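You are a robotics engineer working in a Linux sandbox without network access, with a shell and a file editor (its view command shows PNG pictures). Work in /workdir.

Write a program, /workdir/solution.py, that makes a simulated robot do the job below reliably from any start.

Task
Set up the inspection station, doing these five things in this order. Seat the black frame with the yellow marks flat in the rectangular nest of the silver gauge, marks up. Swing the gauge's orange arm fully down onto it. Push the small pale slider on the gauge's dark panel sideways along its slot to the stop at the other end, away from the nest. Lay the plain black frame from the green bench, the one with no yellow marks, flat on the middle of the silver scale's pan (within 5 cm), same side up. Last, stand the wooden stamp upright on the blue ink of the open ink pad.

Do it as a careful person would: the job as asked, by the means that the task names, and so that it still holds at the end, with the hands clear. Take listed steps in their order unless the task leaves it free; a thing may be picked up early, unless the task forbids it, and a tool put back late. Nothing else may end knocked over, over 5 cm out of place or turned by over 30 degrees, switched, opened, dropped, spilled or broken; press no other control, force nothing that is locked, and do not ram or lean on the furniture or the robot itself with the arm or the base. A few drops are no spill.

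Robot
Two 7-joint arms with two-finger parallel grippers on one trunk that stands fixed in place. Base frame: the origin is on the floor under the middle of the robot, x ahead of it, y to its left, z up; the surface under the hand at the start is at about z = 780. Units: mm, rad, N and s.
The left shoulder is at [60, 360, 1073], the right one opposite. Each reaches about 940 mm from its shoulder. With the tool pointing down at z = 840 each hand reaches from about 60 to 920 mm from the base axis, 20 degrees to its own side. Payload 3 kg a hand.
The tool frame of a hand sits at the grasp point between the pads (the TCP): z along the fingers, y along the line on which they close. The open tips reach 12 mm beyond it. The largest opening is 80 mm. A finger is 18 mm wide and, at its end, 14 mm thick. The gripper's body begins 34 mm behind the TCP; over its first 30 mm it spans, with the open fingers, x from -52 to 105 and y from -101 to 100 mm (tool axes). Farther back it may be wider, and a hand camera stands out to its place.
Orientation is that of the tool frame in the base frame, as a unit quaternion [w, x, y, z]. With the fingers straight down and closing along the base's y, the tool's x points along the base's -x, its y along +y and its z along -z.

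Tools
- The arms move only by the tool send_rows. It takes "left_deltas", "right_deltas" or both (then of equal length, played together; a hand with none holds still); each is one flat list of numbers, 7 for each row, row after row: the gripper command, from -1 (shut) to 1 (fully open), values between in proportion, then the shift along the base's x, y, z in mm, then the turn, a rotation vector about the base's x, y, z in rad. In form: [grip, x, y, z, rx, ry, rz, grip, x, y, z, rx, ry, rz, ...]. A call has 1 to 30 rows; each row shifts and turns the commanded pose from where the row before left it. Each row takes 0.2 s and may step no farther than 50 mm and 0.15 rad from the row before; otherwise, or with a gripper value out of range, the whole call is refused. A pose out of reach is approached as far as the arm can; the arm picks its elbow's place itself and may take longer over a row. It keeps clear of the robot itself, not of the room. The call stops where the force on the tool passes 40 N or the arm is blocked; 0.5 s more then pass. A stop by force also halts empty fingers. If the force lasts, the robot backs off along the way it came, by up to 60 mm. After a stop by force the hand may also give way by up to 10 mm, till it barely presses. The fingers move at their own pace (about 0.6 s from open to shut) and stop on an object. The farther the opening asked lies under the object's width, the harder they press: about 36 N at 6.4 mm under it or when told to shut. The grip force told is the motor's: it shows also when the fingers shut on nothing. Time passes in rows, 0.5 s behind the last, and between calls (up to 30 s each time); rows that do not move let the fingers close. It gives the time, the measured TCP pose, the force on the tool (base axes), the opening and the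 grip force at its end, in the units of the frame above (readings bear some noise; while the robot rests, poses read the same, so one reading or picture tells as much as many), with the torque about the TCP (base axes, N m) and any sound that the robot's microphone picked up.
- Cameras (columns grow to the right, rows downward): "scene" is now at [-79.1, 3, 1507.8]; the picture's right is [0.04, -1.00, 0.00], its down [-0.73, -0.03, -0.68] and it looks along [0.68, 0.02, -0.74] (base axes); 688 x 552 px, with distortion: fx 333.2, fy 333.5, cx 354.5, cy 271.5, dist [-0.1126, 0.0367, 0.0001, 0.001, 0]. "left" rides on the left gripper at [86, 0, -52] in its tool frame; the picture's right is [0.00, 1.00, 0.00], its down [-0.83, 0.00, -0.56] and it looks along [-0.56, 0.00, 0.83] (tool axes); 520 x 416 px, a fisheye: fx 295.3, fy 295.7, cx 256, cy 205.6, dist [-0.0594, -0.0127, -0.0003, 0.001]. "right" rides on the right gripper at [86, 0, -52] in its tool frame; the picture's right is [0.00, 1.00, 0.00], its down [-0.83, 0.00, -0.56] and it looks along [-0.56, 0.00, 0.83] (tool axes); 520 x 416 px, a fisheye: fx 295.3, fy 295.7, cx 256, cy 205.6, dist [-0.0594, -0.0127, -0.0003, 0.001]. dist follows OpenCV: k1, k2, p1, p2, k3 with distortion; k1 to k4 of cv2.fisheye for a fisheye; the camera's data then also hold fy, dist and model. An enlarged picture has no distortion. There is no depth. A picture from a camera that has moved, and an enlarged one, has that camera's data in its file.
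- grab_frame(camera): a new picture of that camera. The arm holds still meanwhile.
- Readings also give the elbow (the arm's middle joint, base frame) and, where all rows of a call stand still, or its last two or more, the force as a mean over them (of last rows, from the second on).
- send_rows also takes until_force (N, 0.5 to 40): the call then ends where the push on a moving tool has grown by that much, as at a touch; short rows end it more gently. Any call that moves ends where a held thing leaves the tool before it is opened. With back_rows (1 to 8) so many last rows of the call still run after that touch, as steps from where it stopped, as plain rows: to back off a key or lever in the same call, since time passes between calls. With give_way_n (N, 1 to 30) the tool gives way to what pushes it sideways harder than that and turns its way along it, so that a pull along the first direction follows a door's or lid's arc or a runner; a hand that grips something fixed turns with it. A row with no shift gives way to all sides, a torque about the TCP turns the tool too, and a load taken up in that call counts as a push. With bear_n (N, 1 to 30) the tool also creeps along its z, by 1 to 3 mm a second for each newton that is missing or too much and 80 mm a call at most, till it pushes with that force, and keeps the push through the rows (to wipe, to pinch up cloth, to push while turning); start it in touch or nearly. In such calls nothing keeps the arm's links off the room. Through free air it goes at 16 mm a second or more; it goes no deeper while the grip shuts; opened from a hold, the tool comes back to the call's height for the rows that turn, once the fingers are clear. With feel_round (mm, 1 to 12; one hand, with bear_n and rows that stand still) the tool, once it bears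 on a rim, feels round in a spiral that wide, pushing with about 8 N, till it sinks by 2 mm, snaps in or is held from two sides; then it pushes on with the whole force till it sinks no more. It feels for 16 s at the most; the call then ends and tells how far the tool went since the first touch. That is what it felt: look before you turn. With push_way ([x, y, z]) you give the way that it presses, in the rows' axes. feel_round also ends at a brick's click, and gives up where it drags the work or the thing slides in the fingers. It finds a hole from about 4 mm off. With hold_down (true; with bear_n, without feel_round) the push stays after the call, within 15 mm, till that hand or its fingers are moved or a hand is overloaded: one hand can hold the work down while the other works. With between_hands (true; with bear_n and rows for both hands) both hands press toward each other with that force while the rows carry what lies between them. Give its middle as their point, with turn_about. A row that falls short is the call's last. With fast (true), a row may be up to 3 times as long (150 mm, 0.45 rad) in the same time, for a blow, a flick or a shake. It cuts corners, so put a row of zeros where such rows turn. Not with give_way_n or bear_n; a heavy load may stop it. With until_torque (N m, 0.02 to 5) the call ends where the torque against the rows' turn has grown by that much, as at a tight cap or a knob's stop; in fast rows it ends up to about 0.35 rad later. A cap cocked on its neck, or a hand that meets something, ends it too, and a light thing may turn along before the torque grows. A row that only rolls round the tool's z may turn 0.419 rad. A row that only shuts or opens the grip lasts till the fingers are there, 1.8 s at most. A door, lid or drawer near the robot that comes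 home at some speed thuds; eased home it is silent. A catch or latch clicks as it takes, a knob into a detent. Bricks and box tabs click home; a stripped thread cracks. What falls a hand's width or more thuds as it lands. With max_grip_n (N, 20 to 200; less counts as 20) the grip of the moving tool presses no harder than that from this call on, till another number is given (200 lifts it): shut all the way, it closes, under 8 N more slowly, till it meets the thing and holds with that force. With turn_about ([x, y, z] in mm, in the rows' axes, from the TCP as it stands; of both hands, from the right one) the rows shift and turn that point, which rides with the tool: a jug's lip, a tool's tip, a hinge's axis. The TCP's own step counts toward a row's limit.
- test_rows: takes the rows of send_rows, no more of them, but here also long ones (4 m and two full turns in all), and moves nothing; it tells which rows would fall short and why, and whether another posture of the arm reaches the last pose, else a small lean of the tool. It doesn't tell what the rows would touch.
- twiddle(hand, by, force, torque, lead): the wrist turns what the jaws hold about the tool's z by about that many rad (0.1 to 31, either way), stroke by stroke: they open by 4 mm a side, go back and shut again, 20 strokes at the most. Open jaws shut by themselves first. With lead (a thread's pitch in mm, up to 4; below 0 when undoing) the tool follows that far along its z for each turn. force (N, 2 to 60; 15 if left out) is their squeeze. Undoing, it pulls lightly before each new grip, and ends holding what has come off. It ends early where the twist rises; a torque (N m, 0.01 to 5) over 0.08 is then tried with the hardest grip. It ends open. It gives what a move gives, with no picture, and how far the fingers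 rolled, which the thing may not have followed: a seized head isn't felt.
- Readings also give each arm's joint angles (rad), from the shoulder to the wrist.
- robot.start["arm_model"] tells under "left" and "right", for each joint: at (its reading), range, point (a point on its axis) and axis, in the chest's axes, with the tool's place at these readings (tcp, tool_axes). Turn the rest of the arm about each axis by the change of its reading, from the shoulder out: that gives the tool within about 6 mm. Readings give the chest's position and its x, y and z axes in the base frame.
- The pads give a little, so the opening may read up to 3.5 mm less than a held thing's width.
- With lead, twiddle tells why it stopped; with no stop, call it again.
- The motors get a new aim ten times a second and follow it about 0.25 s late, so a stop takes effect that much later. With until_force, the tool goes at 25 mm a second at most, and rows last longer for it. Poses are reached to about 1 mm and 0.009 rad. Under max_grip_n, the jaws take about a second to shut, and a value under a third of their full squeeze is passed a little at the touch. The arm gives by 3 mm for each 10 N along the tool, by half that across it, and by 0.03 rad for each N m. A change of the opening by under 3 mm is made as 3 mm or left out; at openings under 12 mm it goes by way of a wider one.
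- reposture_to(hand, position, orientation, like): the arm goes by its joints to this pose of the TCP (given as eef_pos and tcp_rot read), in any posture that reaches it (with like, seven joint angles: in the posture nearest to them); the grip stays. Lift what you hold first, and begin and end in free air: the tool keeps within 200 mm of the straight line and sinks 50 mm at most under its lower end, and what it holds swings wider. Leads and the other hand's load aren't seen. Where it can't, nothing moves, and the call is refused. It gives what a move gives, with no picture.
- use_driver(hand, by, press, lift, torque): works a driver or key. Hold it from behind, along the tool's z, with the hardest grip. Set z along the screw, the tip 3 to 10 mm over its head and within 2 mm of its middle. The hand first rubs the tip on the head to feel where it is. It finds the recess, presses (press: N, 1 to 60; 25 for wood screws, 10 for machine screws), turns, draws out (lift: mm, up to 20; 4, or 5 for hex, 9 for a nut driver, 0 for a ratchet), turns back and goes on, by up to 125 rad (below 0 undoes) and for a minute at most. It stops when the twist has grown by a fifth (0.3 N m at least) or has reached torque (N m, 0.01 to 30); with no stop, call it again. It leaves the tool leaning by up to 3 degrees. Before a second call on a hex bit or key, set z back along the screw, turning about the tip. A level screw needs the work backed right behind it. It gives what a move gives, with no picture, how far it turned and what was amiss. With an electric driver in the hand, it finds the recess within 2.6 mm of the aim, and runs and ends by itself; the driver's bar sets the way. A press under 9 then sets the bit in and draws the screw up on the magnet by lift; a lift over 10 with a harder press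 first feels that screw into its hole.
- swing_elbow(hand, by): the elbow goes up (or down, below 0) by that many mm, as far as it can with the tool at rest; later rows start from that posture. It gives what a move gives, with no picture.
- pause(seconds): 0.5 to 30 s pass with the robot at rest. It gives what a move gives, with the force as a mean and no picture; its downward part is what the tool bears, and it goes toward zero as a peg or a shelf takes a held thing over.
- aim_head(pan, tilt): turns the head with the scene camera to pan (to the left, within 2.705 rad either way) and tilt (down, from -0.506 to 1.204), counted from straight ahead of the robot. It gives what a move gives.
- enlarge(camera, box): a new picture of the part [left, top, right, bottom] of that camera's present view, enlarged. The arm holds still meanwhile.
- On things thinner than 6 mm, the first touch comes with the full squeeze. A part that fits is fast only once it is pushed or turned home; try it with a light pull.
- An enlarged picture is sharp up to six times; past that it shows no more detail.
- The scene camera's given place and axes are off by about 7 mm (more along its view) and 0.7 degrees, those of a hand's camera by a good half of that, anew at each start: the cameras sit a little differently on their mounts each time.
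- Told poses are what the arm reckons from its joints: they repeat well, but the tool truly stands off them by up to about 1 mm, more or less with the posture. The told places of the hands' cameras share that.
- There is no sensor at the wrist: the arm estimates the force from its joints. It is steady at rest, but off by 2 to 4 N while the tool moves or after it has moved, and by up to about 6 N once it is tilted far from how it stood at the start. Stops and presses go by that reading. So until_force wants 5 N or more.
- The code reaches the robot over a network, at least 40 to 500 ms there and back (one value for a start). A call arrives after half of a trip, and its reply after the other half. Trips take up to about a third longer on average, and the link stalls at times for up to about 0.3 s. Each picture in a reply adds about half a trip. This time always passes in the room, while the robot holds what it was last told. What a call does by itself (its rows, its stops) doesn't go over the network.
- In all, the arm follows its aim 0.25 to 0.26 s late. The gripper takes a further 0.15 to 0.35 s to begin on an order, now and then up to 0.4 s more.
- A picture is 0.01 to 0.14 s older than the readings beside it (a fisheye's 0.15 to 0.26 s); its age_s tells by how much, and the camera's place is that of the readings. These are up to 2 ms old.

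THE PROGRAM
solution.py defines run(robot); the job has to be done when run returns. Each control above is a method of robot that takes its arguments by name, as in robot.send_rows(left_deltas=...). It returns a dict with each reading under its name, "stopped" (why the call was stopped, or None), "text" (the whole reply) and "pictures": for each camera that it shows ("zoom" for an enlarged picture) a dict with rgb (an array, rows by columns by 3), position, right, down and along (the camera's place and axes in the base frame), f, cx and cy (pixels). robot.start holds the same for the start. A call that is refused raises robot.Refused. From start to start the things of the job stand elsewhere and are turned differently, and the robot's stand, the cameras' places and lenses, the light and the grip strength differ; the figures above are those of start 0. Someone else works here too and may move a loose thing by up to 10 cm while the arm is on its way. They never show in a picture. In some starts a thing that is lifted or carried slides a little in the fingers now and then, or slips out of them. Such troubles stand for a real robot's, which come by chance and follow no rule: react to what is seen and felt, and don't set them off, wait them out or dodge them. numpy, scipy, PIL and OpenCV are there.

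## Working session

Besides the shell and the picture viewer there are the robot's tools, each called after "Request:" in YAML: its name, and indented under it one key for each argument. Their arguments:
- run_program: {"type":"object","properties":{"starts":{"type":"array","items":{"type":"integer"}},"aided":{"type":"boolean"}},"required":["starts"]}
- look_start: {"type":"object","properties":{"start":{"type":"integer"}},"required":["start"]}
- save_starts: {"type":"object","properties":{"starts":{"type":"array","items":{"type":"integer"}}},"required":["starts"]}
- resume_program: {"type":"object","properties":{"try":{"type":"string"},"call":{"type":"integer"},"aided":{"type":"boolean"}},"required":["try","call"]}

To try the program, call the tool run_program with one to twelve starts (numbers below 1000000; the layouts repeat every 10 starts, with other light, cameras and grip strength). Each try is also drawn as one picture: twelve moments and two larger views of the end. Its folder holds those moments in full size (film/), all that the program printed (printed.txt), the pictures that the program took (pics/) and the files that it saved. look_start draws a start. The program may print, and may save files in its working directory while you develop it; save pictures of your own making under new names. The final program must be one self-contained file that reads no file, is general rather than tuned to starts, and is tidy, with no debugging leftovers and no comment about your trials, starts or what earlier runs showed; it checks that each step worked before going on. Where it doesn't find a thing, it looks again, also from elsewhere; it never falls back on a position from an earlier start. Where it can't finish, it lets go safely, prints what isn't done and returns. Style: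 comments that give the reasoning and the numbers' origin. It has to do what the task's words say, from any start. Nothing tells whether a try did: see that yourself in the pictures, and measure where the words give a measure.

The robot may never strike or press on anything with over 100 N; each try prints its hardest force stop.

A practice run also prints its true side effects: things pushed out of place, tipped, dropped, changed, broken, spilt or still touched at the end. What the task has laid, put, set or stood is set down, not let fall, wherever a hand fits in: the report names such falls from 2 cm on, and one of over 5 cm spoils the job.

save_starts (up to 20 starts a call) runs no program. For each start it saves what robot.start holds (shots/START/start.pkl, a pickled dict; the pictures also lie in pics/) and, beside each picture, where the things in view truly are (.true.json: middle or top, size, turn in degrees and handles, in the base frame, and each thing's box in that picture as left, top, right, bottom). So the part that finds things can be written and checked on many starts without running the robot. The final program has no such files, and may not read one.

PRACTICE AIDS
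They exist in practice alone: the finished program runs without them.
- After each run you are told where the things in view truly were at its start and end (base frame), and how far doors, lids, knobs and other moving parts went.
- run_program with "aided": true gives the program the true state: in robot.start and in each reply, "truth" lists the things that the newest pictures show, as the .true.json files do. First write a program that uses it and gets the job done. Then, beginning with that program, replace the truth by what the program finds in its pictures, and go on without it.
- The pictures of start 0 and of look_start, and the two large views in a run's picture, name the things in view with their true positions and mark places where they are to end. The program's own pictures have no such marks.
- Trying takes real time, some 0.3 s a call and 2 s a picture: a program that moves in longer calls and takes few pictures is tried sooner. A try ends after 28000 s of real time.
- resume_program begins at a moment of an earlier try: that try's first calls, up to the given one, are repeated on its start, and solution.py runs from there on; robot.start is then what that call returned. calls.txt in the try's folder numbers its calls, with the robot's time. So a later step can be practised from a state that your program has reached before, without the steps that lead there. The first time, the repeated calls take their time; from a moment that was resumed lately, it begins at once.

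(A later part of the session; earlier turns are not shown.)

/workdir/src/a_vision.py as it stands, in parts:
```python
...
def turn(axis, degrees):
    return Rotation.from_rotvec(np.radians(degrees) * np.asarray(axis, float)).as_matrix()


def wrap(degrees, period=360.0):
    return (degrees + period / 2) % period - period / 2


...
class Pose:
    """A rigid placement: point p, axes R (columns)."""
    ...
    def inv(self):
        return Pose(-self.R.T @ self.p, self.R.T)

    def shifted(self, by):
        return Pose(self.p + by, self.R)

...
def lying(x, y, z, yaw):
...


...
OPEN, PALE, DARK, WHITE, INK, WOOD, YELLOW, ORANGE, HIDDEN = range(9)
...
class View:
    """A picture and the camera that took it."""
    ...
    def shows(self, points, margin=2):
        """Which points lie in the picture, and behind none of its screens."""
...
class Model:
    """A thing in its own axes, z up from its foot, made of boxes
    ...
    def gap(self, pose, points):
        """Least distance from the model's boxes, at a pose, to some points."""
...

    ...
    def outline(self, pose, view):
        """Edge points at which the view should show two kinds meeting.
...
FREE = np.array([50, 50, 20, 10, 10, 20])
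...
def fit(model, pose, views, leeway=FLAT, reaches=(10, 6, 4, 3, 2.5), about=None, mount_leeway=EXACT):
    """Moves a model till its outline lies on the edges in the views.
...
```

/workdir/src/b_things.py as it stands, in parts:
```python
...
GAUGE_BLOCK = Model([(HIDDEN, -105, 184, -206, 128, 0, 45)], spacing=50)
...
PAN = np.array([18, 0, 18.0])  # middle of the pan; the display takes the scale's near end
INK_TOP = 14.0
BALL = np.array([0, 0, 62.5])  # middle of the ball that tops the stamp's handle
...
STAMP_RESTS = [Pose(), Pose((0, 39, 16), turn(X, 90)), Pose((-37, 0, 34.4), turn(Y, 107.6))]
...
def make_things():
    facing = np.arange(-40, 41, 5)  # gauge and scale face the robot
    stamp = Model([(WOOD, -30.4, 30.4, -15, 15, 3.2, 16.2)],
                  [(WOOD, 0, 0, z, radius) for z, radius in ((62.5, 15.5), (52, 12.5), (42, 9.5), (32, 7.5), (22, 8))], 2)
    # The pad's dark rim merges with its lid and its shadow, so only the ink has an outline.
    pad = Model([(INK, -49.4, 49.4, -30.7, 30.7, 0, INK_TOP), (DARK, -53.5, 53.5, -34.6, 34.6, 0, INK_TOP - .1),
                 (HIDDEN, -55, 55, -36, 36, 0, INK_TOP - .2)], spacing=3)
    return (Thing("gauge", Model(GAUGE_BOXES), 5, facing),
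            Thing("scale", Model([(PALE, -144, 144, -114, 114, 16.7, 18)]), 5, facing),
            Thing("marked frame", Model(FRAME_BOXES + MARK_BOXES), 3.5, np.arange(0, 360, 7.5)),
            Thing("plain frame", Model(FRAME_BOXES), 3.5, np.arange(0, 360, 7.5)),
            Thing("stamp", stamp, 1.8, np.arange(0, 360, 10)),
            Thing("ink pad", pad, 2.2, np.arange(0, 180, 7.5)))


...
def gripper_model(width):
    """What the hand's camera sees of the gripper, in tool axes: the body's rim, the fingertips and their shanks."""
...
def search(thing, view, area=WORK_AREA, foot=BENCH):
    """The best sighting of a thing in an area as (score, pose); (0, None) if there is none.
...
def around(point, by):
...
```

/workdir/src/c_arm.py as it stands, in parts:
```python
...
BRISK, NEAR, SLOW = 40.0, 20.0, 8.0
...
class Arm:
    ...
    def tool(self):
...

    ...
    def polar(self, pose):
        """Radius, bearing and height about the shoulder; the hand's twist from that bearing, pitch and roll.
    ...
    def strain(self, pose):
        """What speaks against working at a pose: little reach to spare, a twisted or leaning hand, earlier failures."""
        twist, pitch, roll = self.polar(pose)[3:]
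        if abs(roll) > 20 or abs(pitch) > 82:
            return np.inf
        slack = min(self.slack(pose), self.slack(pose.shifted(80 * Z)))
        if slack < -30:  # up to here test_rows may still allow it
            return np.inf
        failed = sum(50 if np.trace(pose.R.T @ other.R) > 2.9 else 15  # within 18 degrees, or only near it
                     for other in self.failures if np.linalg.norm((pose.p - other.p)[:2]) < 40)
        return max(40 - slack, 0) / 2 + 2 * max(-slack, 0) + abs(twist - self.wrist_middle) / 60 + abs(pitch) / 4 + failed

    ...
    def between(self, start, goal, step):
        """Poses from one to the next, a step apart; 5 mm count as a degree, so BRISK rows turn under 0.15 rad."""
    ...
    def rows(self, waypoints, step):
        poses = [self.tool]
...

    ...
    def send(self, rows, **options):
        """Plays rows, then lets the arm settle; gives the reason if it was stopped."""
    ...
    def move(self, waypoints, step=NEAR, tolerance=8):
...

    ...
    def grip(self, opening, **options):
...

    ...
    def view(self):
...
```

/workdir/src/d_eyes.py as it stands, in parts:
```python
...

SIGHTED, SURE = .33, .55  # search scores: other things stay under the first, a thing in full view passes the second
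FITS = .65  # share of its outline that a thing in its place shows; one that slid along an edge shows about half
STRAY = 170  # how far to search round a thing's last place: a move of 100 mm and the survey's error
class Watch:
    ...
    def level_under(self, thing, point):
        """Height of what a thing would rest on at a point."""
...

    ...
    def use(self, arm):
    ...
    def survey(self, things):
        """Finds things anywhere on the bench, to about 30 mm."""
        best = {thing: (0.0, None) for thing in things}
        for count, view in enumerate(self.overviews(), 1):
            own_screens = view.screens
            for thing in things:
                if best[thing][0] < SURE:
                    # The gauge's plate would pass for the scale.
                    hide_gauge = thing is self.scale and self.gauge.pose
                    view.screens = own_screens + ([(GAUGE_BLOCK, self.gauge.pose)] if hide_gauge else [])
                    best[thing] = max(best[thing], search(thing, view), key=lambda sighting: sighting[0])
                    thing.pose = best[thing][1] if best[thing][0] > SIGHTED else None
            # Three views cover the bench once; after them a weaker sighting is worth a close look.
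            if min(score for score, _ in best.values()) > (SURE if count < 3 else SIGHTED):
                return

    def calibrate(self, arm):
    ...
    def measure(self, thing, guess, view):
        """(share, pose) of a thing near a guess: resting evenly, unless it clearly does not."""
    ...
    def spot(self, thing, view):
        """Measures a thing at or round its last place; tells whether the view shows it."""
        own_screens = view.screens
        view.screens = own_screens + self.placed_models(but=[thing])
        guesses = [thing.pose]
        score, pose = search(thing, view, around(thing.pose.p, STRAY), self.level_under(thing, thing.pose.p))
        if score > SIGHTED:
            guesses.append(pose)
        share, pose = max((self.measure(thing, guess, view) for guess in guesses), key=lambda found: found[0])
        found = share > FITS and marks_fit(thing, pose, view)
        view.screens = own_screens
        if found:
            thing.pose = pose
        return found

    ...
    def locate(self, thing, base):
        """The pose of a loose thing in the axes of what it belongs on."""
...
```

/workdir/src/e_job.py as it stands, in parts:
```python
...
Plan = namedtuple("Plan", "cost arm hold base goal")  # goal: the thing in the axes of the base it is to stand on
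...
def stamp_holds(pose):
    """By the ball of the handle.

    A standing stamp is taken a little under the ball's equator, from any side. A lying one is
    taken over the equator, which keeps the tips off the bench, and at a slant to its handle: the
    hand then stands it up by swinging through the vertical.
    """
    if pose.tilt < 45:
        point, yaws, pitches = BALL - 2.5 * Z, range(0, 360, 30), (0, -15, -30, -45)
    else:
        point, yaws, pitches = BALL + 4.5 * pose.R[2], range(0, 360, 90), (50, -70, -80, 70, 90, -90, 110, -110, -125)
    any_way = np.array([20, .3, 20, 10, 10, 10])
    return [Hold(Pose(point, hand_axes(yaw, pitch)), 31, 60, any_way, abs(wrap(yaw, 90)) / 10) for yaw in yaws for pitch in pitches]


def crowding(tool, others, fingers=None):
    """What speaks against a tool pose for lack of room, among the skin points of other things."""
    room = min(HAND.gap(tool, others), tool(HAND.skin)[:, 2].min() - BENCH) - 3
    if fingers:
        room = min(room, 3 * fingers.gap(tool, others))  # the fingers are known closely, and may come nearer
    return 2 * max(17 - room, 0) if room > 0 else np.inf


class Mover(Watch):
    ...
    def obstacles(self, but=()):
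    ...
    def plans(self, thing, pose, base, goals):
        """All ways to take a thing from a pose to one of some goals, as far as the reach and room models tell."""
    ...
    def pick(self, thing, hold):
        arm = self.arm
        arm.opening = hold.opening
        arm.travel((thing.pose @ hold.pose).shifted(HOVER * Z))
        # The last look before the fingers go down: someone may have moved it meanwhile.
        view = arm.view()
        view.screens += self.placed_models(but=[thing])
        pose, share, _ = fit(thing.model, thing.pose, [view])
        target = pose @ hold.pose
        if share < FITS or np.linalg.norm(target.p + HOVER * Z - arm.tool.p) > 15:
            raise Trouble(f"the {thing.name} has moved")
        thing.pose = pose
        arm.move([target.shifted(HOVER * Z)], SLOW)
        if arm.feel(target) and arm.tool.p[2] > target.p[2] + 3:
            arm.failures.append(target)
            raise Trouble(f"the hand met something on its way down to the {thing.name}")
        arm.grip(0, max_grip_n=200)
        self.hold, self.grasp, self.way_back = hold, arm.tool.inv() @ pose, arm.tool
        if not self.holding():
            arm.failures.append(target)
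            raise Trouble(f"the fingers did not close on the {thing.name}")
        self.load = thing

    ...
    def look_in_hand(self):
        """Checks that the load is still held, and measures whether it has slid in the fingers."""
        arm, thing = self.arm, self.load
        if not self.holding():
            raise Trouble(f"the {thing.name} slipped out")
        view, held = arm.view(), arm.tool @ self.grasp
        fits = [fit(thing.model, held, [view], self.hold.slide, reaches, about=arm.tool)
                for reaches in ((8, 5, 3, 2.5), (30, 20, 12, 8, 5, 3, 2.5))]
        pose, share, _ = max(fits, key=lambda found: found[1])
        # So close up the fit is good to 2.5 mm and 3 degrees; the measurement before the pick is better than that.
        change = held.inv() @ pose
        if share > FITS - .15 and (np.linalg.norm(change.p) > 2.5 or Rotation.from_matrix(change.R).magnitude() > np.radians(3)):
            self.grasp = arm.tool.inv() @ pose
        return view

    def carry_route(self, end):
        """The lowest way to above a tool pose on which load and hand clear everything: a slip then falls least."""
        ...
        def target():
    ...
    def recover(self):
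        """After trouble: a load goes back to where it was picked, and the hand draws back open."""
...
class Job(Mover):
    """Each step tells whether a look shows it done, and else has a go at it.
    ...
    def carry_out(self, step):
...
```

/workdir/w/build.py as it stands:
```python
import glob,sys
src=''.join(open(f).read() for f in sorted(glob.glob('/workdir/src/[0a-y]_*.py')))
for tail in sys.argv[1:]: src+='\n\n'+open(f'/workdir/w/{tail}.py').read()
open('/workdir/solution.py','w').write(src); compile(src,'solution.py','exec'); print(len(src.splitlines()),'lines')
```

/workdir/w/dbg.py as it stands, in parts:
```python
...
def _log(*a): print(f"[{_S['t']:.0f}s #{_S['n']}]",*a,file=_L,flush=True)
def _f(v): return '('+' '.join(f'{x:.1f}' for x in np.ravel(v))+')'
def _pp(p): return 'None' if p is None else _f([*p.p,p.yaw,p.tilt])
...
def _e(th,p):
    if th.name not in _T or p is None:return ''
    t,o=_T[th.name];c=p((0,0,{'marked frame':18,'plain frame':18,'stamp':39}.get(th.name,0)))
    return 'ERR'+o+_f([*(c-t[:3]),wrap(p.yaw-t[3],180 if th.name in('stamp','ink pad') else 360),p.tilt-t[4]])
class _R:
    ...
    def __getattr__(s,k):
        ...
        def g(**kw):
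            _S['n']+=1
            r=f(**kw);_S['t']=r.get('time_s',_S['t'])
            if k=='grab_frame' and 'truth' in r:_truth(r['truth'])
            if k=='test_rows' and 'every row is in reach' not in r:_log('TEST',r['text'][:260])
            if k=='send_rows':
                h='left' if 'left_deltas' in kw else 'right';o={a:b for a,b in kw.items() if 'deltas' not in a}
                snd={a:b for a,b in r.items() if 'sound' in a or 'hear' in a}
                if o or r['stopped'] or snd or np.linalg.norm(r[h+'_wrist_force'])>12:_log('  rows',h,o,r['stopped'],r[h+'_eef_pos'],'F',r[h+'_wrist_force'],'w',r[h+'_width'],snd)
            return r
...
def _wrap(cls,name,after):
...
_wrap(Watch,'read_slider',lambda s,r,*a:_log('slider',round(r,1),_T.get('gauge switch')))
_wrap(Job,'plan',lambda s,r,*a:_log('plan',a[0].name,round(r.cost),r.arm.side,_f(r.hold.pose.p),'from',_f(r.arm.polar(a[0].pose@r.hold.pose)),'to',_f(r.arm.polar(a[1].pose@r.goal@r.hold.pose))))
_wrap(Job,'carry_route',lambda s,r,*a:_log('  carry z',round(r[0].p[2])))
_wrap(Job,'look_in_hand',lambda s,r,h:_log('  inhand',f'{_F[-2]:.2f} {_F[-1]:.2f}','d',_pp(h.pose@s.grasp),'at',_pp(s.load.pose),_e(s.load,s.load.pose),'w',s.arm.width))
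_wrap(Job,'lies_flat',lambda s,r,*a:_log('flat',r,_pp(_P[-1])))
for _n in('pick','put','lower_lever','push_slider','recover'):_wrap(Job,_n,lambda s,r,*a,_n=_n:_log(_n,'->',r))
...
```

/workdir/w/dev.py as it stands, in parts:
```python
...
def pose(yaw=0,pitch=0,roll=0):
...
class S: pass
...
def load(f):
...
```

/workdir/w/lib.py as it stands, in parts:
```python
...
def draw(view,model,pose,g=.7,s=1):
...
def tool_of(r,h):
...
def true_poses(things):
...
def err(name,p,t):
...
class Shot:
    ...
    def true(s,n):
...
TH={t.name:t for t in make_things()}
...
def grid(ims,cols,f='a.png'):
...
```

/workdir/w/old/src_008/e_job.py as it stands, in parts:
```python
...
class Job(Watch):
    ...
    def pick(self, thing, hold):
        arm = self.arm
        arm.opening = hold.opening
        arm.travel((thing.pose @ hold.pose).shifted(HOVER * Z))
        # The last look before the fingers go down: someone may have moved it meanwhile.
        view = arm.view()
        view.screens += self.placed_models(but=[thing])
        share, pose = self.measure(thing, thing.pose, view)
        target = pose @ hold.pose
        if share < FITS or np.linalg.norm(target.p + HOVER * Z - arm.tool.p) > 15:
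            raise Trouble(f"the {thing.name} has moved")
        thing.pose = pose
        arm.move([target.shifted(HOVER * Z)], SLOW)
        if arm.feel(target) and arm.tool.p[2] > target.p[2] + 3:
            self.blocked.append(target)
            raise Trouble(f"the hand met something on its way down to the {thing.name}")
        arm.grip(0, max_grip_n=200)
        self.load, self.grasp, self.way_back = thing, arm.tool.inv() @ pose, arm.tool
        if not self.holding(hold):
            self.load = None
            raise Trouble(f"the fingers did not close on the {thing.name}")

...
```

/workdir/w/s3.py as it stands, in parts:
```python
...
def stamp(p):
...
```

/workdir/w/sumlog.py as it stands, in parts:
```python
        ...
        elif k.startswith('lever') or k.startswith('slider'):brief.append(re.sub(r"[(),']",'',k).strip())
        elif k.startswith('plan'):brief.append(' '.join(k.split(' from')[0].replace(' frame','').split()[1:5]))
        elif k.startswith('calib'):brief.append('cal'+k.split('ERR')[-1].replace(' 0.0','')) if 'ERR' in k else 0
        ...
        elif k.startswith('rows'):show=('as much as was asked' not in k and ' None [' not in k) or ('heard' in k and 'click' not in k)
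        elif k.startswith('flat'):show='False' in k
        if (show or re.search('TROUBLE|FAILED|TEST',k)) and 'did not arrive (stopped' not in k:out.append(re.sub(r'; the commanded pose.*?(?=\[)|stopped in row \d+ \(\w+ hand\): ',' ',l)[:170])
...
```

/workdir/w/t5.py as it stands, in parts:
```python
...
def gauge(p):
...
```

```bash
cd /workdir && cat > w/t11.py <<'E'
from lib import *
import time
from multiprocessing import Pool
cv2.setNumThreads(1)
def one(a):
    run,n=a;S=Shot(run,n);st=TH['stamp'];st.rests=STAMP_RESTS
    if S.load or 'stamp' not in S.T or S.T['stamp'][1]:return None
    t=S.T['stamp'][0];c=np.array(t[:3]);d=np.linalg.norm(S.view.camera.p-c)
    if not S.view.shows(c[None],30)[0] or d>480:return None
    foot=794 if t[2]>828 else 780
    t0=time.time();out=[]
    for rest in STAMP_RESTS:
        st.rests=[rest];sc,p=search(st,S.view,around(c+[30,-20,0],STRAY),foot)
        if p is None:out.append('   -      ');continue
        b=p@rest.inv();q,sh,_=fit(st.model,lying(*b.p[:2],foot,b.yaw)@rest,[S.view]);f,fs,_=fit(st.model,p,[S.view],FREE)
        out.append(f'{sc:.2f} {sh:.2f} {fs:.2f} e{np.linalg.norm(q((0,0,39))-c):3.0f}')
    return f'{run[-6:]} {n:3d} tilt{t[4]:3.0f} d{d:4.0f} '+' | '.join(out)+f' {time.time()-t0:.1f}s'
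J=[(d.split('/')[-1],int(f[-7:-4])) for d in sorted(glob.glob('/workdir/runs/008_*')) for f in sorted(glob.glob(d+'/v*.pkl'))]
R=[r for r in Pool(8).map(one,J) if r]
L=[r for r in R if 'tilt 8' in r or 'tilt 9' in r];U=[r for r in R if r not in L]
print(len(L),len(U));print('\n'.join(L[:9]+L[-12:-3]));print('\n'.join(U[::3]))
E
nproc; time python3 w/t11.py
```

```text
2
61 66
start2 141 tilt 89 d 455 0.22 0.39 0.39 e 35 | 0.75 0.94 0.99 e  3 | 0.46 0.61 0.87 e  8 3.3s
start2 143 tilt 89 d 324 0.28 0.51 0.56 e 33 | 0.59 0.76 0.74 e  3 | 0.28 0.43 0.54 e  7 3.4s
start2 145 tilt 89 d 412 0.32 0.53 0.60 e 33 | 0.80 0.98 0.98 e  2 | 0.29 0.39 0.82 e  7 3.0s
start2 147 tilt 89 d 415 0.32 0.52 0.56 e 33 | 0.76 0.92 0.99 e  1 | 0.36 0.53 0.66 e  7 3.3s
start2 168 tilt 89 d 323 0.19 0.34 0.57 e 34 | 0.75 0.91 0.97 e  2 | 0.31 0.43 0.78 e  7 3.3s
start2 170 tilt 89 d 414 0.38 0.68 0.62 e 34 | 0.81 0.99 1.00 e  3 | 0.33 0.45 0.74 e  7 3.0s
start2 175 tilt 89 d 182 0.18 0.33 0.34 e 35 | 0.63 0.81 0.81 e  1 | 0.21 0.42 0.45 e  9 3.3s
start2 181 tilt 89 d 454 0.22 0.40 0.39 e 34 | 0.74 0.95 0.98 e  3 | 0.47 0.61 0.82 e  8 2.9s
start2 183 tilt 89 d 324 0.22 0.38 0.55 e 34 | 0.75 0.93 0.98 e  2 | 0.30 0.41 0.50 e  7 3.2s
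start5 233 tilt 89 d 426 0.20 0.35 0.39 e 34 | 0.83 0.94 1.00 e  3 | 0.46 0.59 0.84 e  7 3.0s
start5 242 tilt 89 d 331 0.13 0.41 0.38 e 25 | 0.78 0.99 1.00 e  1 | 0.23 0.45 0.45 e  9 3.0s
start5 244 tilt 89 d 419 0.20 0.50 0.60 e 24 | 0.77 0.99 0.94 e  1 | 0.30 0.52 0.52 e  9 3.0s
start5 246 tilt 89 d 424 0.17 0.51 0.55 e 27 | 0.80 0.99 0.99 e  2 | 0.19 0.56 0.41 e 10 3.0s
start5 250 tilt 89 d 473 0.31 0.64 0.62 e 35 | 0.70 0.94 0.97 e  4 | 0.47 0.76 0.78 e  7 3.1s
start5 281 tilt 89 d 474 0.30 0.59 0.65 e 35 | 0.68 0.96 0.96 e  3 | 0.46 0.77 0.78 e  8 3.1s
start5 290 tilt 89 d 331 0.23 0.42 0.41 e 25 | 0.73 0.96 1.00 e  1 | 0.23 0.44 0.43 e  9 3.3s
start5 292 tilt 89 d 419 0.20 0.49 0.59 e 24 | 0.78 1.00 0.99 e  1 | 0.30 0.51 0.58 e  9 3.2s
start5 294 tilt 89 d 424 0.18 0.45 0.52 e 27 | 0.81 1.00 0.99 e  2 | 0.22 0.51 0.40 e 10 3.2s
start1  19 tilt  0 d 322 0.84 1.00 1.00 e  1 | 0.15 0.29 0.29 e 23 | 0.23 0.44 0.76 e 22 3.3s
start1 155 tilt  0 d 300 0.85 0.98 0.97 e  0 | 0.10 0.24 0.21 e 25 | 0.17 0.32 0.49 e 20 2.5s
start1 178 tilt  0 d 304 0.87 0.99 1.00 e  1 | 0.10 0.28 0.33 e 30 | 0.24 0.43 0.37 e 22 2.4s
start2  95 tilt  0 d 359 0.88 0.99 0.96 e  2 | 0.38 0.54 0.65 e 38 | 0.16 0.29 0.37 e 24 3.1s
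start3  15 tilt  0 d 322 0.90 0.92 1.00 e  2 | 0.08 0.23 0.24 e 26 | 0.21 0.34 0.34 e 17 3.4s
start3 106 tilt  0 d 139 0.93 0.97 1.00 e  2 | 0.11 0.22 0.22 e 33 | 0.42 0.54 0.55 e 37 3.4s
start4  19 tilt  0 d 395 0.90 0.99 0.96 e  2 | 0.22 0.43 0.48 e 26 | 0.64 0.71 0.72 e 26 3.1s
start4 113 tilt  0 d 143 0.94 0.98 1.00 e  1 | 0.15 0.29 0.35 e 24 | 0.42 0.53 0.58 e 38 3.3s
start4 147 tilt  0 d 306 0.86 0.99 0.86 e  1 | 0.09 0.28 0.32 e 24 | 0.21 0.41 0.53 e 20 2.9s
start4 170 tilt  0 d 143 0.94 0.99 1.00 e  1 | 0.16 0.32 0.33 e 24 | 0.41 0.55 0.52 e 38 3.2s
start4 204 tilt  0 d 307 0.88 1.00 0.83 e  1 | 0.09 0.25 0.26 e 24 | 0.22 0.43 0.49 e 20 3.1s
start4 227 tilt  0 d 144 0.93 0.99 1.00 e  1 | 0.14 0.28 0.30 e 24 | 0.40 0.56 0.54 e 38 3.2s
start5 114 tilt  0 d 310 0.90 0.90 1.00 e  1 | 0.10 0.25 0.26 e 24 | 0.16 0.28 0.26 e 17 3.3s
start6 105 tilt  0 d 358 0.90 0.99 0.99 e  2 | 0.18 0.33 0.38 e 23 | 0.41 0.58 0.89 e 22 3.4s
start6 128 tilt  0 d 291 0.89 1.00 1.00 e  1 | 0.07 0.37 0.37 e 26 | 0.25 0.45 0.59 e 20 2.1s
start7 125 tilt  0 d 460 0.63 0.77 0.75 e  4 | 0.30 0.45 0.50 e 39 | 0.35 0.59 0.60 e 18 3.1s
start7 165 tilt  0 d 152 0.85 0.87 0.87 e  1 | 0.24 0.43 0.61 e 33 | 0.34 0.40 0.53 e 33 3.3s
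start8  17 tilt  0 d 305 0.92 1.00 1.00 e  2 | 0.09 0.23 0.26 e 28 | 0.21 0.38 0.51 e 22 2.0s
start8 127 tilt  0 d 312 0.92 1.00 1.00 e  1 | 0.09 0.28 0.29 e 25 | 0.28 0.46 0.66 e 20 2.5s
start8 150 tilt  0 d 311 0.88 1.00 1.00 e  1 | 0.09 0.29 0.35 e 25 | 0.25 0.47 0.68 e 20 1.9s
start9 116 tilt  0 d 297 0.89 1.00 1.00 e  0 | 0.14 0.34 0.32 e 26 | 0.25 0.45 0.65 e 20 1.4s
start9 170 tilt  0 d 297 0.90 1.00 1.00 e  0 | 0.07 0.35 0.29 e 26 | 0.25 0.45 0.66 e 20 0.5s
real	0m50.589s
user	1m37.287s
sys	0m0.956s
```

```bash
cd /workdir && cat > w/t12.py <<'E'
from lib import *
from multiprocessing import Pool
cv2.setNumThreads(1)
def one(a):
    run,n=a;S=Shot(run,n);th=TH['ink pad']
    if 'ink pad' not in S.T:return None
    T=S.true('ink pad');c=T.p+[0,0,14];d=np.linalg.norm(S.view.camera.p-c)
    if not S.view.shows(c[None],30)[0] or d>480:return None
    if S.T['stamp'][0][2]>828 and not S.load and S.poses['stamp']:S.view.screens.append((TH['stamp'].model,S.true('stamp')))
    if S.load:S.view.screens.append((TH[S.load[0]].model,S.tool@Pose(*S.load[1:])))
    sc,p=search(th,S.view,around(c+[30,-20,0],STRAY))
    if p is None:return (0,0,0,0,d,run,n)
    q,sh,_=fit(th.model,lying(*p.p[:2],780,p.yaw),[S.view]);e=err('ink pad',q,T)
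    return sc,sh,np.hypot(*e[:2]),e[3],d,run,n
def surv(i):
    s=pickle.load(open(f'/workdir/shots/{i}/start.pkl','rb'));T=true_poses(json.load(open(f'/workdir/shots/{i}/pics/000_scene.true.json'))['things']);o=[]
    for c in('scene','left','right'):
        v=View(s['pictures'][c])
        if c!='scene':v.screens=[(gripper_model(80),tool_of(s,c))]
        sc,p=search(TH['ink pad'],v);ok=p is not None and np.hypot(*(p.p-T['ink pad'].p)[:2])<30
        o.append(f"{sc:.2f}{'+' if ok else '-'}")
    return ' '.join(o)
J=[(d.split('/')[-1],int(f[-7:-4])) for d in sorted(glob.glob('/workdir/runs/008_*')) for f in sorted(glob.glob(d+'/v*.pkl'))]
with Pool(2) as P:
    R=[r for r in P.map(one,J) if r];A=np.array([r[:5] for r in R])
    print(len(R),np.percentile(np.abs(A),[0,5,50,95,100],axis=0).round(2))
    for r in R:
        if r[1]<.7 or r[2]>4:print(np.round(r[:5],2),r[5:])
    print(' | '.join(P.map(surv,range(20))))
E
time python3 w/t12.py
cat > w/t13.py <<'E'
from lib import *
from multiprocessing import Pool
import time
class Fake:
    start=pickle.load(open('/workdir/shots/0/start.pkl','rb'));Refused=RuntimeError
def one(i):
    rng=np.random.default_rng(i);job=Job(Fake());T=true_poses(json.load(open(f'/workdir/shots/{i}/pics/000_scene.true.json'))['things'])
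    for t in job.things:t.pose=T.get(t.name)
    if job.gauge.pose is None or job.scale.pose is None:return f'{i} missing'
    def best(th,pose,base,goals):
        p=min(job.plans(th,pose,base,goals),key=lambda p:p.cost,default=None);return p
    def show(p,pose):return 'NONE' if p is None else f'{p.arm.side[0]}{p.cost:.0f} pitch {p.arm.polar(pose@p.hold.pose)[4]:.0f}>{p.arm.polar(p.base.pose@p.goal@p.hold.pose)[4]:.0f}'
    o=[str(i)]
    def trial(th,base,goals):
        P=th.pose;o.append(show(best(th,P,base,goals),P));bad=0
        for k in range(12):
            a=k*30;Q=P.shifted(turn(Z,a)@(90*X))
            if Q.p[0]>240 and not any(job.plans(th,Q,base,goals)):bad+=1
        o.append(f'bad{bad}')
    trial(job.marked,job.gauge,[lying(0,0,12,-90)]);job.marked.pose=job.gauge.pose@lying(0,0,12,-90);job.lever_angle=0
    trial(job.plain,job.scale,[lying(*PAN,y) for y in range(0,360,90)]);job.plain.pose=job.scale.pose@lying(*PAN,90)
    G=[lying(0,0,14,y) for y in(0,180)];trial(job.stamp,job.pad,G)
    c=[0,0,0,0];t0=time.time()
    stops=[lying(430,y,780,yaw) for y in(0,130) for yaw in range(0,360,45)]
    for k in range(30):
        s=rng.uniform(0,.85);p=(1-s)*job.stamp.pose.p+s*job.pad.pose.p+55*turn(Z,(a:=rng.uniform(0,360)))@X
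        Q=lying(*p[:2],780,a+90)@STAMP_RESTS[1]
        if any(job.plans(job.stamp,Q,job.pad,G)):c[0]+=1
        elif any(job.plans(job.stamp,Q,job.bench,stops)):c[1]+=1
        elif any(job.plans(job.stamp,Q,job.bench,[s@STAMP_RESTS[1] for s in stops])):c[2]+=1
        else:c[3]+=1
    return ' | '.join(o)+f' lying {c} {time.time()-t0:.0f}s'
with Pool(2) as P:print('\n'.join(P.map(one,range(10))))
E
time python3 w/t13.py
```

```text
88 [[0.0000e+00 0.0000e+00 0.0000e+00 0.0000e+00 1.3557e+02]
 [1.2000e-01 3.3000e-01 5.0000e-02 0.0000e+00 1.5401e+02]
 [5.3000e-01 1.0000e+00 7.7000e-01 2.2000e-01 3.3305e+02]
 [7.3000e-01 1.0000e+00 1.9340e+01 5.8400e+01 4.4773e+02]
 [7.4000e-01 1.0000e+00 2.7010e+01 9.0000e+01 4.7837e+02]]
[  0.52   1.     5.65  -0.53 478.37] ('008_start1', 155)
[ 3.9000e-01  9.5000e-01  2.6710e+01 -8.9800e+01  4.2544e+02] ('008_start4', 128)
[  0.     0.     0.     0.   342.82] ('008_start4', 132)
[ 3.700e-01  9.500e-01  2.699e+01 -8.992e+01  4.259e+02] ('008_start4', 147)
[  0.     0.     0.     0.   343.69] ('008_start4', 151)
[ 3.6000e-01  9.7000e-01  2.6780e+01 -8.9430e+01  4.2675e+02] ('008_start4', 166)
[  0.     0.     0.     0.   344.52] ('008_start4', 170)
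[3.6000e-01 9.7000e-01 2.7010e+01 9.0000e+01 4.2716e+02] ('008_start4', 185)
[  0.    0.    0.    0.  345.5] ('008_start4', 189)
[ 3.7000e-01  9.7000e-01  2.6830e+01 -8.9590e+01  4.2686e+02] ('008_start4', 223)
[  0.     0.     0.     0.   346.19] ('008_start4', 227)
0.00- 0.00- 0.17- | 0.00- 0.59+ 0.19- | 0.00- 0.00- 0.20- | 0.00- 0.00- 0.21- | 0.00- 0.52+ 0.16- | 0.00- 0.00- 0.19- | 0.00- 0.53+ 0.18- | 0.00- 0.00- 0.56+ | 0.00- 0.65+ 0.14- | 0.00- 0.00- 0.19- | 0.00- 0.00- 0.19- | 0.00- 0.53+ 0.53+ | 0.00- 0.00- 0.19- | 0.00- 0.00- 0.19- | 0.00- 0.00- 0.21- | 0.00- 0.16+ 0.18- | 0.00- 0.48+ 0.19- | 0.00- 0.60+ 0.54+ | 0.00- 0.17+ 0.17- | 0.00- 0.00- 0.21-
0 | l8 pitch -0>-0 | bad0 | r32 pitch -20>-20 | bad3 | r6 pitch -0>-0 | bad0 lying [13, 4, 4, 9] 2s
1 | r7 pitch -0>-0 | bad0 | r13 pitch -10>-10 | bad0 | r4 pitch -0>-0 | bad0 lying [27, 0, 0, 3] 1s
2 | l8 pitch -0>-0 | bad0 | r26 pitch -20>-20 | bad1 | l21 pitch -30>-30 | bad0 lying [23, 0, 6, 1] 1s
3 | r8 pitch -0>-0 | bad0 | r8 pitch -0>-0 | bad0 | l21 pitch -15>-15 | bad0 lying [17, 0, 7, 6] 2s
4 | r6 pitch -0>-0 | bad0 | r22 pitch -20>-20 | bad0 | l20 pitch -30>-30 | bad0 lying [19, 0, 6, 5] 1s
5 | l8 pitch -0>-0 | bad0 | r19 pitch -20>-20 | bad0 | l14 pitch -15>-15 | bad0 lying [29, 0, 1, 0] 0s
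6 | l36 pitch -0>-0 | bad0 | r14 pitch -10>-10 | bad0 | l11 pitch -15>-15 | bad0 lying [15, 0, 11, 4] 1s
7 | r24 pitch -10>-10 | bad4 | r6 pitch -0>-0 | bad0 | l21 pitch -15>-15 | bad0 lying [23, 0, 4, 3] 1s
8 | l15 pitch -0>-0 | bad0 | r11 pitch -0>-0 | bad0 | l13 pitch -15>-15 | bad0 lying [13, 2, 9, 6] 1s
9 | r8 pitch -0>-0 | bad0 | r19 pitch -10>-10 | bad1 | l22 pitch -30>-30 | bad0 lying [28, 1, 0, 1] 0s
real	0m26.293s
user	0m46.738s
sys	0m0.705s
/workdir/src/e_job.py:71: UserWarning: Gimbal lock detected. Setting third angle to zero since it is not possible to uniquely determine all angles.
  cost = first + arm.strain(end) + abs(arm.polar(start)[3] - arm.polar(end)[3]) / 30
/workdir/w/t13.py:28: UserWarning: Gimbal lock detected. Setting third angle to zero since it is not possible to uniquely determine all angles.
  if any(job.plans(job.stamp,Q,job.pad,G)):c[0]+=1
/workdir/src/e_job.py:71: UserWarning: Gimbal lock detected. Setting third angle to zero since it is not possible to uniquely determine all angles.
  cost = first + arm.strain(end) + abs(arm.polar(start)[3] - arm.polar(end)[3]) / 30
/workdir/w/t13.py:28: UserWarning: Gimbal lock detected. Setting third angle to zero since it is not possible to uniquely determine all angles.
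  if any(job.plans(job.stamp,Q,job.pad,G)):c[0]+=1
/workdir/w/t13.py:29: UserWarning: Gimbal lock detected. Setting third angle to zero since it is not possible to uniquely determine all angles.
  elif any(job.plans(job.stamp,Q,job.bench,stops)):c[1]+=1
/workdir/w/t13.py:29: UserWarning: Gimbal lock detected. Setting third angle to zero since it is not possible to uniquely determine all angles.
  elif any(job.plans(job.stamp,Q,job.bench,stops)):c[1]+=1

real	0m12.260s
user	0m19.306s
sys	0m2.115s
```

```bash
cd /workdir && cat > w/t9.py <<'E'
from lib import *
ims=[]
for run,n in (('008_start4',128),('008_start4',132),('008_start4',6),('008_start9',8)):
    S=Shot(run,n);m=TH['ink pad'].model
    ims.append(draw(S.view,m,S.true('ink pad')) if 'ink pad' in S.T else S.view.rgb[...,::-1].astype('uint8'))
grid(ims,2)
E
python3 w/t9.py; ls runs/008_start4/pics | head -8
```

```text
000_left.json
000_left.png
000_right.json
000_right.png
000_scene.json
000_scene.png
005_scene.json
005_scene.png
```

View /workdir/w/a.png

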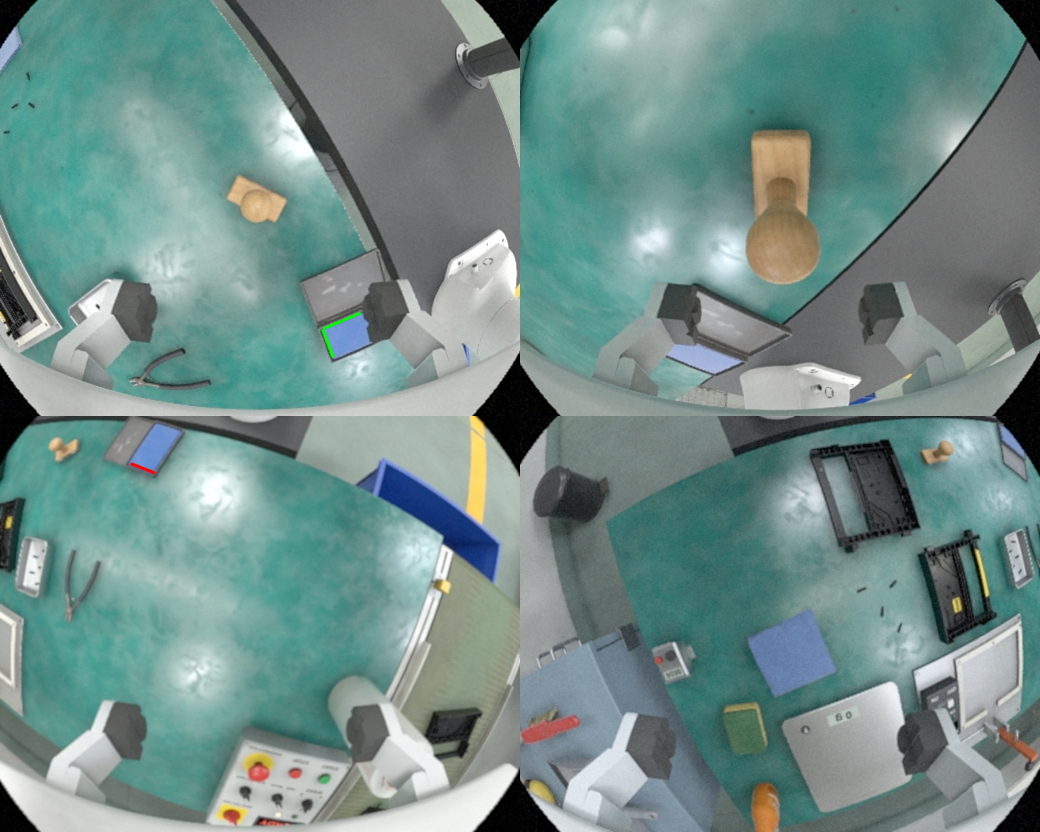

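```bash
cd /workdir && cat > w/t12.py <<'E'
from lib import *
from multiprocessing import Pool
cv2.setNumThreads(1)
M={'old':Model([(INK,-49.4,49.4,-30.7,30.7,0,14),(DARK,-53.5,53.5,-34.6,34.6,0,13.9)],spacing=3),
'plate':Model([(INK,-49.4,49.4,-30.7,30.7,13.9,14)],spacing=3),
'wide':Model([(INK,-49.4,49.4,-30.7,30.7,0,14),(DARK,-55,55,-36.5,36.5,0,13.9),(HIDDEN,-56,56,-37.5,37.5,0,13.8)],spacing=3)}
def surv(i):
    run=f'008_start{i}';T=true_poses(json.load(open(f'/workdir/shots/{i}/pics/000_scene.true.json'))['things']);o=[]
    v=load(f'/workdir/runs/{run}/pics/005_scene') if 0 else None
    J=json.load(open(f'/workdir/runs/{run}/pics/005_scene.json'));J=J.get('camera',J) if isinstance(J.get('camera'),dict) else J
    J['rgb']=cv2.imread(f'/workdir/runs/{run}/pics/005_scene.png')[...,::-1]
    V=[View(J)]+[Shot(run,int(f[-7:-4])).view for f in sorted(glob.glob(f'/workdir/runs/{run}/v*.pkl'))[:2]]
    for k,m in M.items():
        th=TH['ink pad'];th.model=m;good=[];bad=0
        for v in V:
            th.not_at=[];sc,p=search(th,v);ok=p is not None and np.hypot(*(p.p-T['ink pad'].p)[:2])<30
            good.append(sc*ok);th.not_at=[T['ink pad'].p[:2]];bad=max(bad,search(th,v)[0])
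        o.append(k+' '+' '.join(f'{g:.2f}' for g in good)+f' bad {bad:.2f}')
    return ' | '.join(o)
with Pool(2) as P:print('\n'.join(P.map(surv,range(1,10))))
E
head -c 400 runs/008_start1/pics/005_scene.json; echo; time python3 w/t12.py
```

```text
{"position": [-80.4, -0.0, 1505.7], "right": [0.0002, -1.0, 0.0], "down": [-0.7512, -0.0001, -0.6601], "along": [0.6601, 0.0001, -0.7512], "f": 327.5, "cx": 354.5, "cy": 271.5, "fy": 327.7, "dist": [-0.1126, 0.0367, 0.0001, 0.001, 0], "model": "radial", "age_s": 0.052}
old 0.53 0.53 0.41 bad 0.20 | plate 0.79 0.71 0.58 bad 0.24 | wide 0.52 0.46 0.38 bad 0.23
old 0.50 0.50 0.00 bad 0.18 | plate 0.77 0.70 0.00 bad 0.24 | wide 0.00 0.46 0.00 bad 0.19
old 0.61 0.00 0.00 bad 0.36 | plate 0.82 0.00 0.00 bad 0.56 | wide 0.57 0.00 0.00 bad 0.36
old 0.33 0.42 0.00 bad 0.14 | plate 0.69 0.70 0.00 bad 0.24 | wide 0.45 0.42 0.00 bad 0.17
old 0.54 0.56 0.00 bad 0.16 | plate 0.73 0.77 0.00 bad 0.21 | wide 0.52 0.56 0.00 bad 0.16
old 0.52 0.45 0.00 bad 0.18 | plate 0.70 0.76 0.00 bad 0.51 | wide 0.47 0.53 0.00 bad 0.19
old 0.50 0.54 0.56 bad 0.34 | plate 0.79 0.73 0.75 bad 0.59 | wide 0.54 0.44 0.50 bad 0.37
old 0.28 0.63 0.00 bad 0.18 | plate 0.45 0.84 0.00 bad 0.26 | wide 0.46 0.65 0.00 bad 0.23
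old 0.40 0.46 0.00 bad 0.15 | plate 0.79 0.81 0.00 bad 0.29 | wide 0.55 0.54 0.00 bad 0.21
real	0m26.354s
user	0m47.442s
sys	0m0.974s
```

```bash
cd /workdir && cat > w/ed.py <<'E'
def edit(p,*pairs):
    p='/workdir/src/'+p if '/' not in p else p
    s=open(p).read()
    for a,b in pairs:
        assert s.count(a)==1,(p,a[:60],s.count(a))
        s=s.replace(a,b)
    open(p,'w').write(s)
E
python3 - <<'E'
import sys;sys.path.insert(0,'w')
from ed import edit
edit('b_things.py',('''    # The pad's dark rim merges with its lid and its shadow, so only the ink has an outline.
    pad = Model([(INK, -49.4, 49.4, -30.7, 30.7, 0, INK_TOP), (DARK, -53.5, 53.5, -34.6, 34.6, 0, INK_TOP - .1),
                 (HIDDEN, -55, 55, -36, 36, 0, INK_TOP - .2)], spacing=3)
''','''    # Only the ink: the pad's dark rim merges with its lid and its shadow.
    pad = Model([(INK, -49.4, 49.4, -30.7, 30.7, INK_TOP - .1, INK_TOP)], spacing=3)
'''))
edit('d_eyes.py',
('''SIGHTED, SURE = .33, .55  # search scores: other things stay under the first, a thing in full view passes the second
''','''SIGHTED = .33  # search score: a thing in full view gets 0.5 or more, most look-alikes under 0.3
'''),
('''                if best[thing][0] < SURE:
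                    # The gauge's plate would pass for the scale.
                    hide_gauge = thing is self.scale and self.gauge.pose
                    view.screens = own_screens + ([(GAUGE_BLOCK, self.gauge.pose)] if hide_gauge else [])
                    best[thing] = max(best[thing], search(thing, view), key=lambda sighting: sighting[0])
                    thing.pose = best[thing][1] if best[thing][0] > SIGHTED else None
            # Three views cover the bench once; after them a weaker sighting is worth a close look.
            if min(score for score, _ in best.values()) > (SURE if count < 3 else SIGHTED):
                return
''','''                # The gauge's plate would pass for the scale.
                hide_gauge = thing is self.scale and self.gauge.pose
                view.screens = own_screens + ([(GAUGE_BLOCK, self.gauge.pose)] if hide_gauge else [])
                best[thing] = max(best[thing], search(thing, view), key=lambda sighting: sighting[0])
                thing.pose = best[thing][1] if best[thing][0] > SIGHTED else None
            if count >= 3 and all(thing.pose for thing in things):  # three views cover the bench once
                return
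'''),
('''        guesses = [thing.pose]
        score, pose = search(thing, view, around(thing.pose.p, STRAY), self.level_under(thing, thing.pose.p))
        if score > SIGHTED:
            guesses.append(pose)
        share, pose = max((self.measure(thing, guess, view) for guess in guesses), key=lambda found: found[0])
''','''        share, pose = self.measure(thing, thing.pose, view)
        score, guess = search(thing, view, around(thing.pose.p, STRAY), self.level_under(thing, thing.pose.p))
        if score > SIGHTED:
            new_share, new_pose = self.measure(thing, guess, view)
            if new_share > share + .05:  # a half hidden thing fits in more ways than one
                share, pose = new_share, new_pose
'''))
edit('c_arm.py',('''        twist, pitch, roll = self.polar(pose)[3:]
        if abs(roll) > 20 or abs(pitch) > 82:
            return np.inf
''','''        if pose.tilt < 98 or abs(pose.R[2, 1]) > .35:  # fingers nearly level, or one 20 degrees under the other
            return np.inf
        twist, pitch = self.polar(pose)[3:5]
'''))
edit('e_job.py',('''                    cost = first + arm.strain(end) + abs(arm.polar(start)[3] - arm.polar(end)[3]) / 30
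                    if cost < np.inf and (cost := cost + crowding(end, others)) < np.inf:
                        yield Plan(cost, arm, hold, base, goal)
''','''                    cost = first + arm.strain(end)
                    if cost < np.inf:
                        cost += crowding(end, others) + abs(arm.polar(start)[3] - arm.polar(end)[3]) / 30
                    if cost < np.inf:
                        yield Plan(cost, arm, hold, base, goal)
'''),
('''            self.grasp = arm.tool.inv() @ pose
        return view''','''            self.grasp = arm.tool.inv() @ pose
        thing.pose = arm.tool @ self.grasp
        return view'''))
E
cat > w/t14.py <<'E'
from lib import *
class Fake:
    start=pickle.load(open('/workdir/shots/0/start.pkl','rb'));Refused=RuntimeError
job=Job(Fake());T=true_poses(json.load(open(f'/workdir/shots/1/pics/000_scene.true.json'))['things'])
job.gauge.pose=T['gauge'].shifted([0,500,0]);job.lever_angle=0
others=job.obstacles()
# share of lying directions for which some hold exists: that can stand it up / any
for x in (210,240,270,300,340,400):
    o=[]
    for y in (0,100,170,240,300,360,420,480,550):
        up=an=0
        for a in range(0,360,30):
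            Q=lying(x,y,780,a)@STAMP_RESTS[1];c=[]
            for h in stamp_holds(Q):
                s=Q@h.pose
                if min(arm.strain(s) for arm in job.arms)+crowding(s,others,gripper_model(60))<np.inf:c.append(h.pose.tilt)
            up+=any(t>98 for t in c);an+=bool(c)
        o.append(f'{up:2d}/{an:2d}')
    print(x,' '.join(o))
E
python3 w/t14.py
```

```text
210 12/12 11/12  7/12  6/10  5/ 7  5/ 5  5/ 6  6/10  7/12
240 12/12 11/12  8/12  7/12  6/10  5/ 8  6/10  6/11  8/12
270 12/12 12/12  8/12  7/12  6/12  7/12  6/11  7/12  8/12
300 12/12 12/12 10/12  7/12  7/12  7/12  7/12  7/12 10/12
340 12/12 12/12 12/12 10/12  8/12  8/12  9/12  9/12 12/12
400 12/12 12/12 12/12 12/12 12/12 12/12 12/12 12/12 12/12
```

```bash
cd /workdir && python3 - <<'E'
import sys;sys.path.insert(0,'w')
from ed import edit
edit('e_job.py',('''    if fingers:
        room = min(room, 3 * fingers.gap(tool, others))  # the fingers are known closely, and may come nearer
    return 2 * max(17 - room, 0) if room > 0 else np.inf
''','''    if room <= 0:
        return np.inf
    # The fingers feel their way down, so they may try a tight place if there is no other.
    return 2 * max(17 - room, 0) + (12 * max(5 - fingers.gap(tool, others), 0) if fingers else 0)
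'''),
('''        point, yaws, pitches = BALL - 2.5 * Z, range(0, 360, 30), (0, -15, -30, -45)
''','''        point, opening = BALL - 2.5 * Z, 60
        slants = product(range(0, 360, 30), (0, -15, -30, -45))
'''),
('''        point, yaws, pitches = BALL + 4.5 * pose.R[2], range(0, 360, 90), (50, -70, -80, 70, 90, -90, 110, -110, -125)
''','''        point, opening = BALL + 4.5 * pose.R[2], 44
        slants = product(range(0, 360, 90), (50, -70, -80, 70, 90, -90, 110, -110, -125))
'''),
('''31, 60, any_way, abs(wrap(yaw, 90)) / 10) for yaw in yaws for pitch in pitches]''','''31, opening, any_way, abs(wrap(yaw, 90)) / 10) for yaw, pitch in slants]'''),
("arm.tool.p[2] > target.p[2] + 3:","arm.tool.p[2] > target.p[2] + 7:"))
edit('/workdir/w/dbg.py',
("'every row is in reach' not in r:","'every row is in reach' not in r['text']:"),
("_wrap(Job,'plan',lambda s,r,*a:_log('plan',a[0].name,round(r.cost),r.arm.side,_f(r.hold.pose.p),'from',_f(r.arm.polar(a[0].pose@r.hold.pose)),'to',_f(r.arm.polar(a[1].pose@r.goal@r.hold.pose))))",
 "_wrap(Job,'plan',lambda s,r,*a:_log('plan',a[0].name,round(r.cost),r.arm.side,r.base.name.split()[-1],_f(r.hold.pose.p),'from',_f(r.arm.polar(a[0].pose@r.hold.pose)),'to',_f(r.arm.polar(r.base.pose@r.goal@r.hold.pose))))"),
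("lambda s,r,h:_log('  inhand',f'{_F[-2]:.2f} {_F[-1]:.2f}','d',_pp(h.pose@s.grasp)","lambda s,r:_log('  inhand',f'{_F[-2]:.2f} {_F[-1]:.2f}','d',_pp(s.hold.pose@s.grasp)"),
("_wrap(Job,'lies_flat',lambda s,r,*a:_log('flat',r,_pp(_P[-1])))",
 "_wrap(Watch,'look_across',lambda s,r,th,v:_log('across',th.name,f'{max(_F[-3:-1]):.2f}','free',_e(th,_P[-2]),f'dev {np.linalg.norm(_P[-1](th.model.skin)-_P[-2](th.model.skin),axis=1).max():.1f}','now',_pp(th.pose),_e(th,th.pose)))\n_wrap(Watch,'free_spots',lambda s,r,*a:_log('spots',*map(_f,r)))"),
("wrap(p.yaw-t[3],180 if th.name in('stamp','ink pad') else 360),p.tilt-t[4]])","wrap(p.yaw-t[3],180 if th.name in('stamp','ink pad') else 360)*(t[4]<45),p.tilt-t[4]])"))
edit('/workdir/w/sumlog.py',
("elif k.startswith('flat'):show='False' in k","elif k.startswith('across'):dv=float(re.search(r'dev (\\S+)',k)[1]);brief.append(f'dev{dv}');show=dv>5\n        elif k.startswith('DEV'):brief.append(k[4:])"),
("split()[1:5]))","split()[1:5]).replace('right','R').replace('left','L'))"),
("[:330])","[:520])"))
E
cat > w/drop.py <<'E'
def _dev(robot):
    job=Job(robot);rng=np.random.default_rng(int(abs(robot.start['left_eef_pos'][0]*10))+SEED)
    job.carry_out(job.look_round);home=job.stamp.pose
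    for cycle in range(3):
        try:
            job.locate(job.stamp,job.pad)
            plan=job.plan(job.stamp,job.pad,[lying(0,0,INK_TOP,0),lying(0,0,INK_TOP,180)]) if cycle==0 else job.plan(job.stamp,job.bench,[lying(*home.p,y) for y in range(0,360,45)])
            job.use(plan.arm);job.pick(job.stamp,plan.hold);arm=job.arm
            end=plan.base.pose@plan.goal@plan.hold.pose
            r=job.carry_route(end);ps=[q for a,b in zip(r,r[1:]) for q in arm.between(a,b,NEAR)]
            k=int(rng.uniform(0,1)*len(ps));arm.move([r[0]]+ps[:k+1])
            g=arm.tool@job.grasp;ax=g.R[:,0] if rng.random()<.8 else g.R[:,1]
            a=rng.choice([-1,1])*(32 if abs(ax@g.R[:,0])>.9 else 50)
            arm.send(arm.rows([Pose(arm.tool.p,turn(ax,a)@arm.tool.R)],NEAR));arm.grip(60);arm.slipped=True
            job.recover()
        except Trouble as e:
            _log('DEV setup',e);job.recover()
        job.stamp.rests=STAMP_RESTS;n=_S['n']
        ok=job.carry_out(job.stand_stamp);_log('DEV RESULT',ok,job.round,_f(_T['stamp'][0][2::2]))
        if not ok:break
    job.rest()
_run=_dev
SEED=0
E
python3 w/build.py dbg drop
```

```text
1358 lines
```

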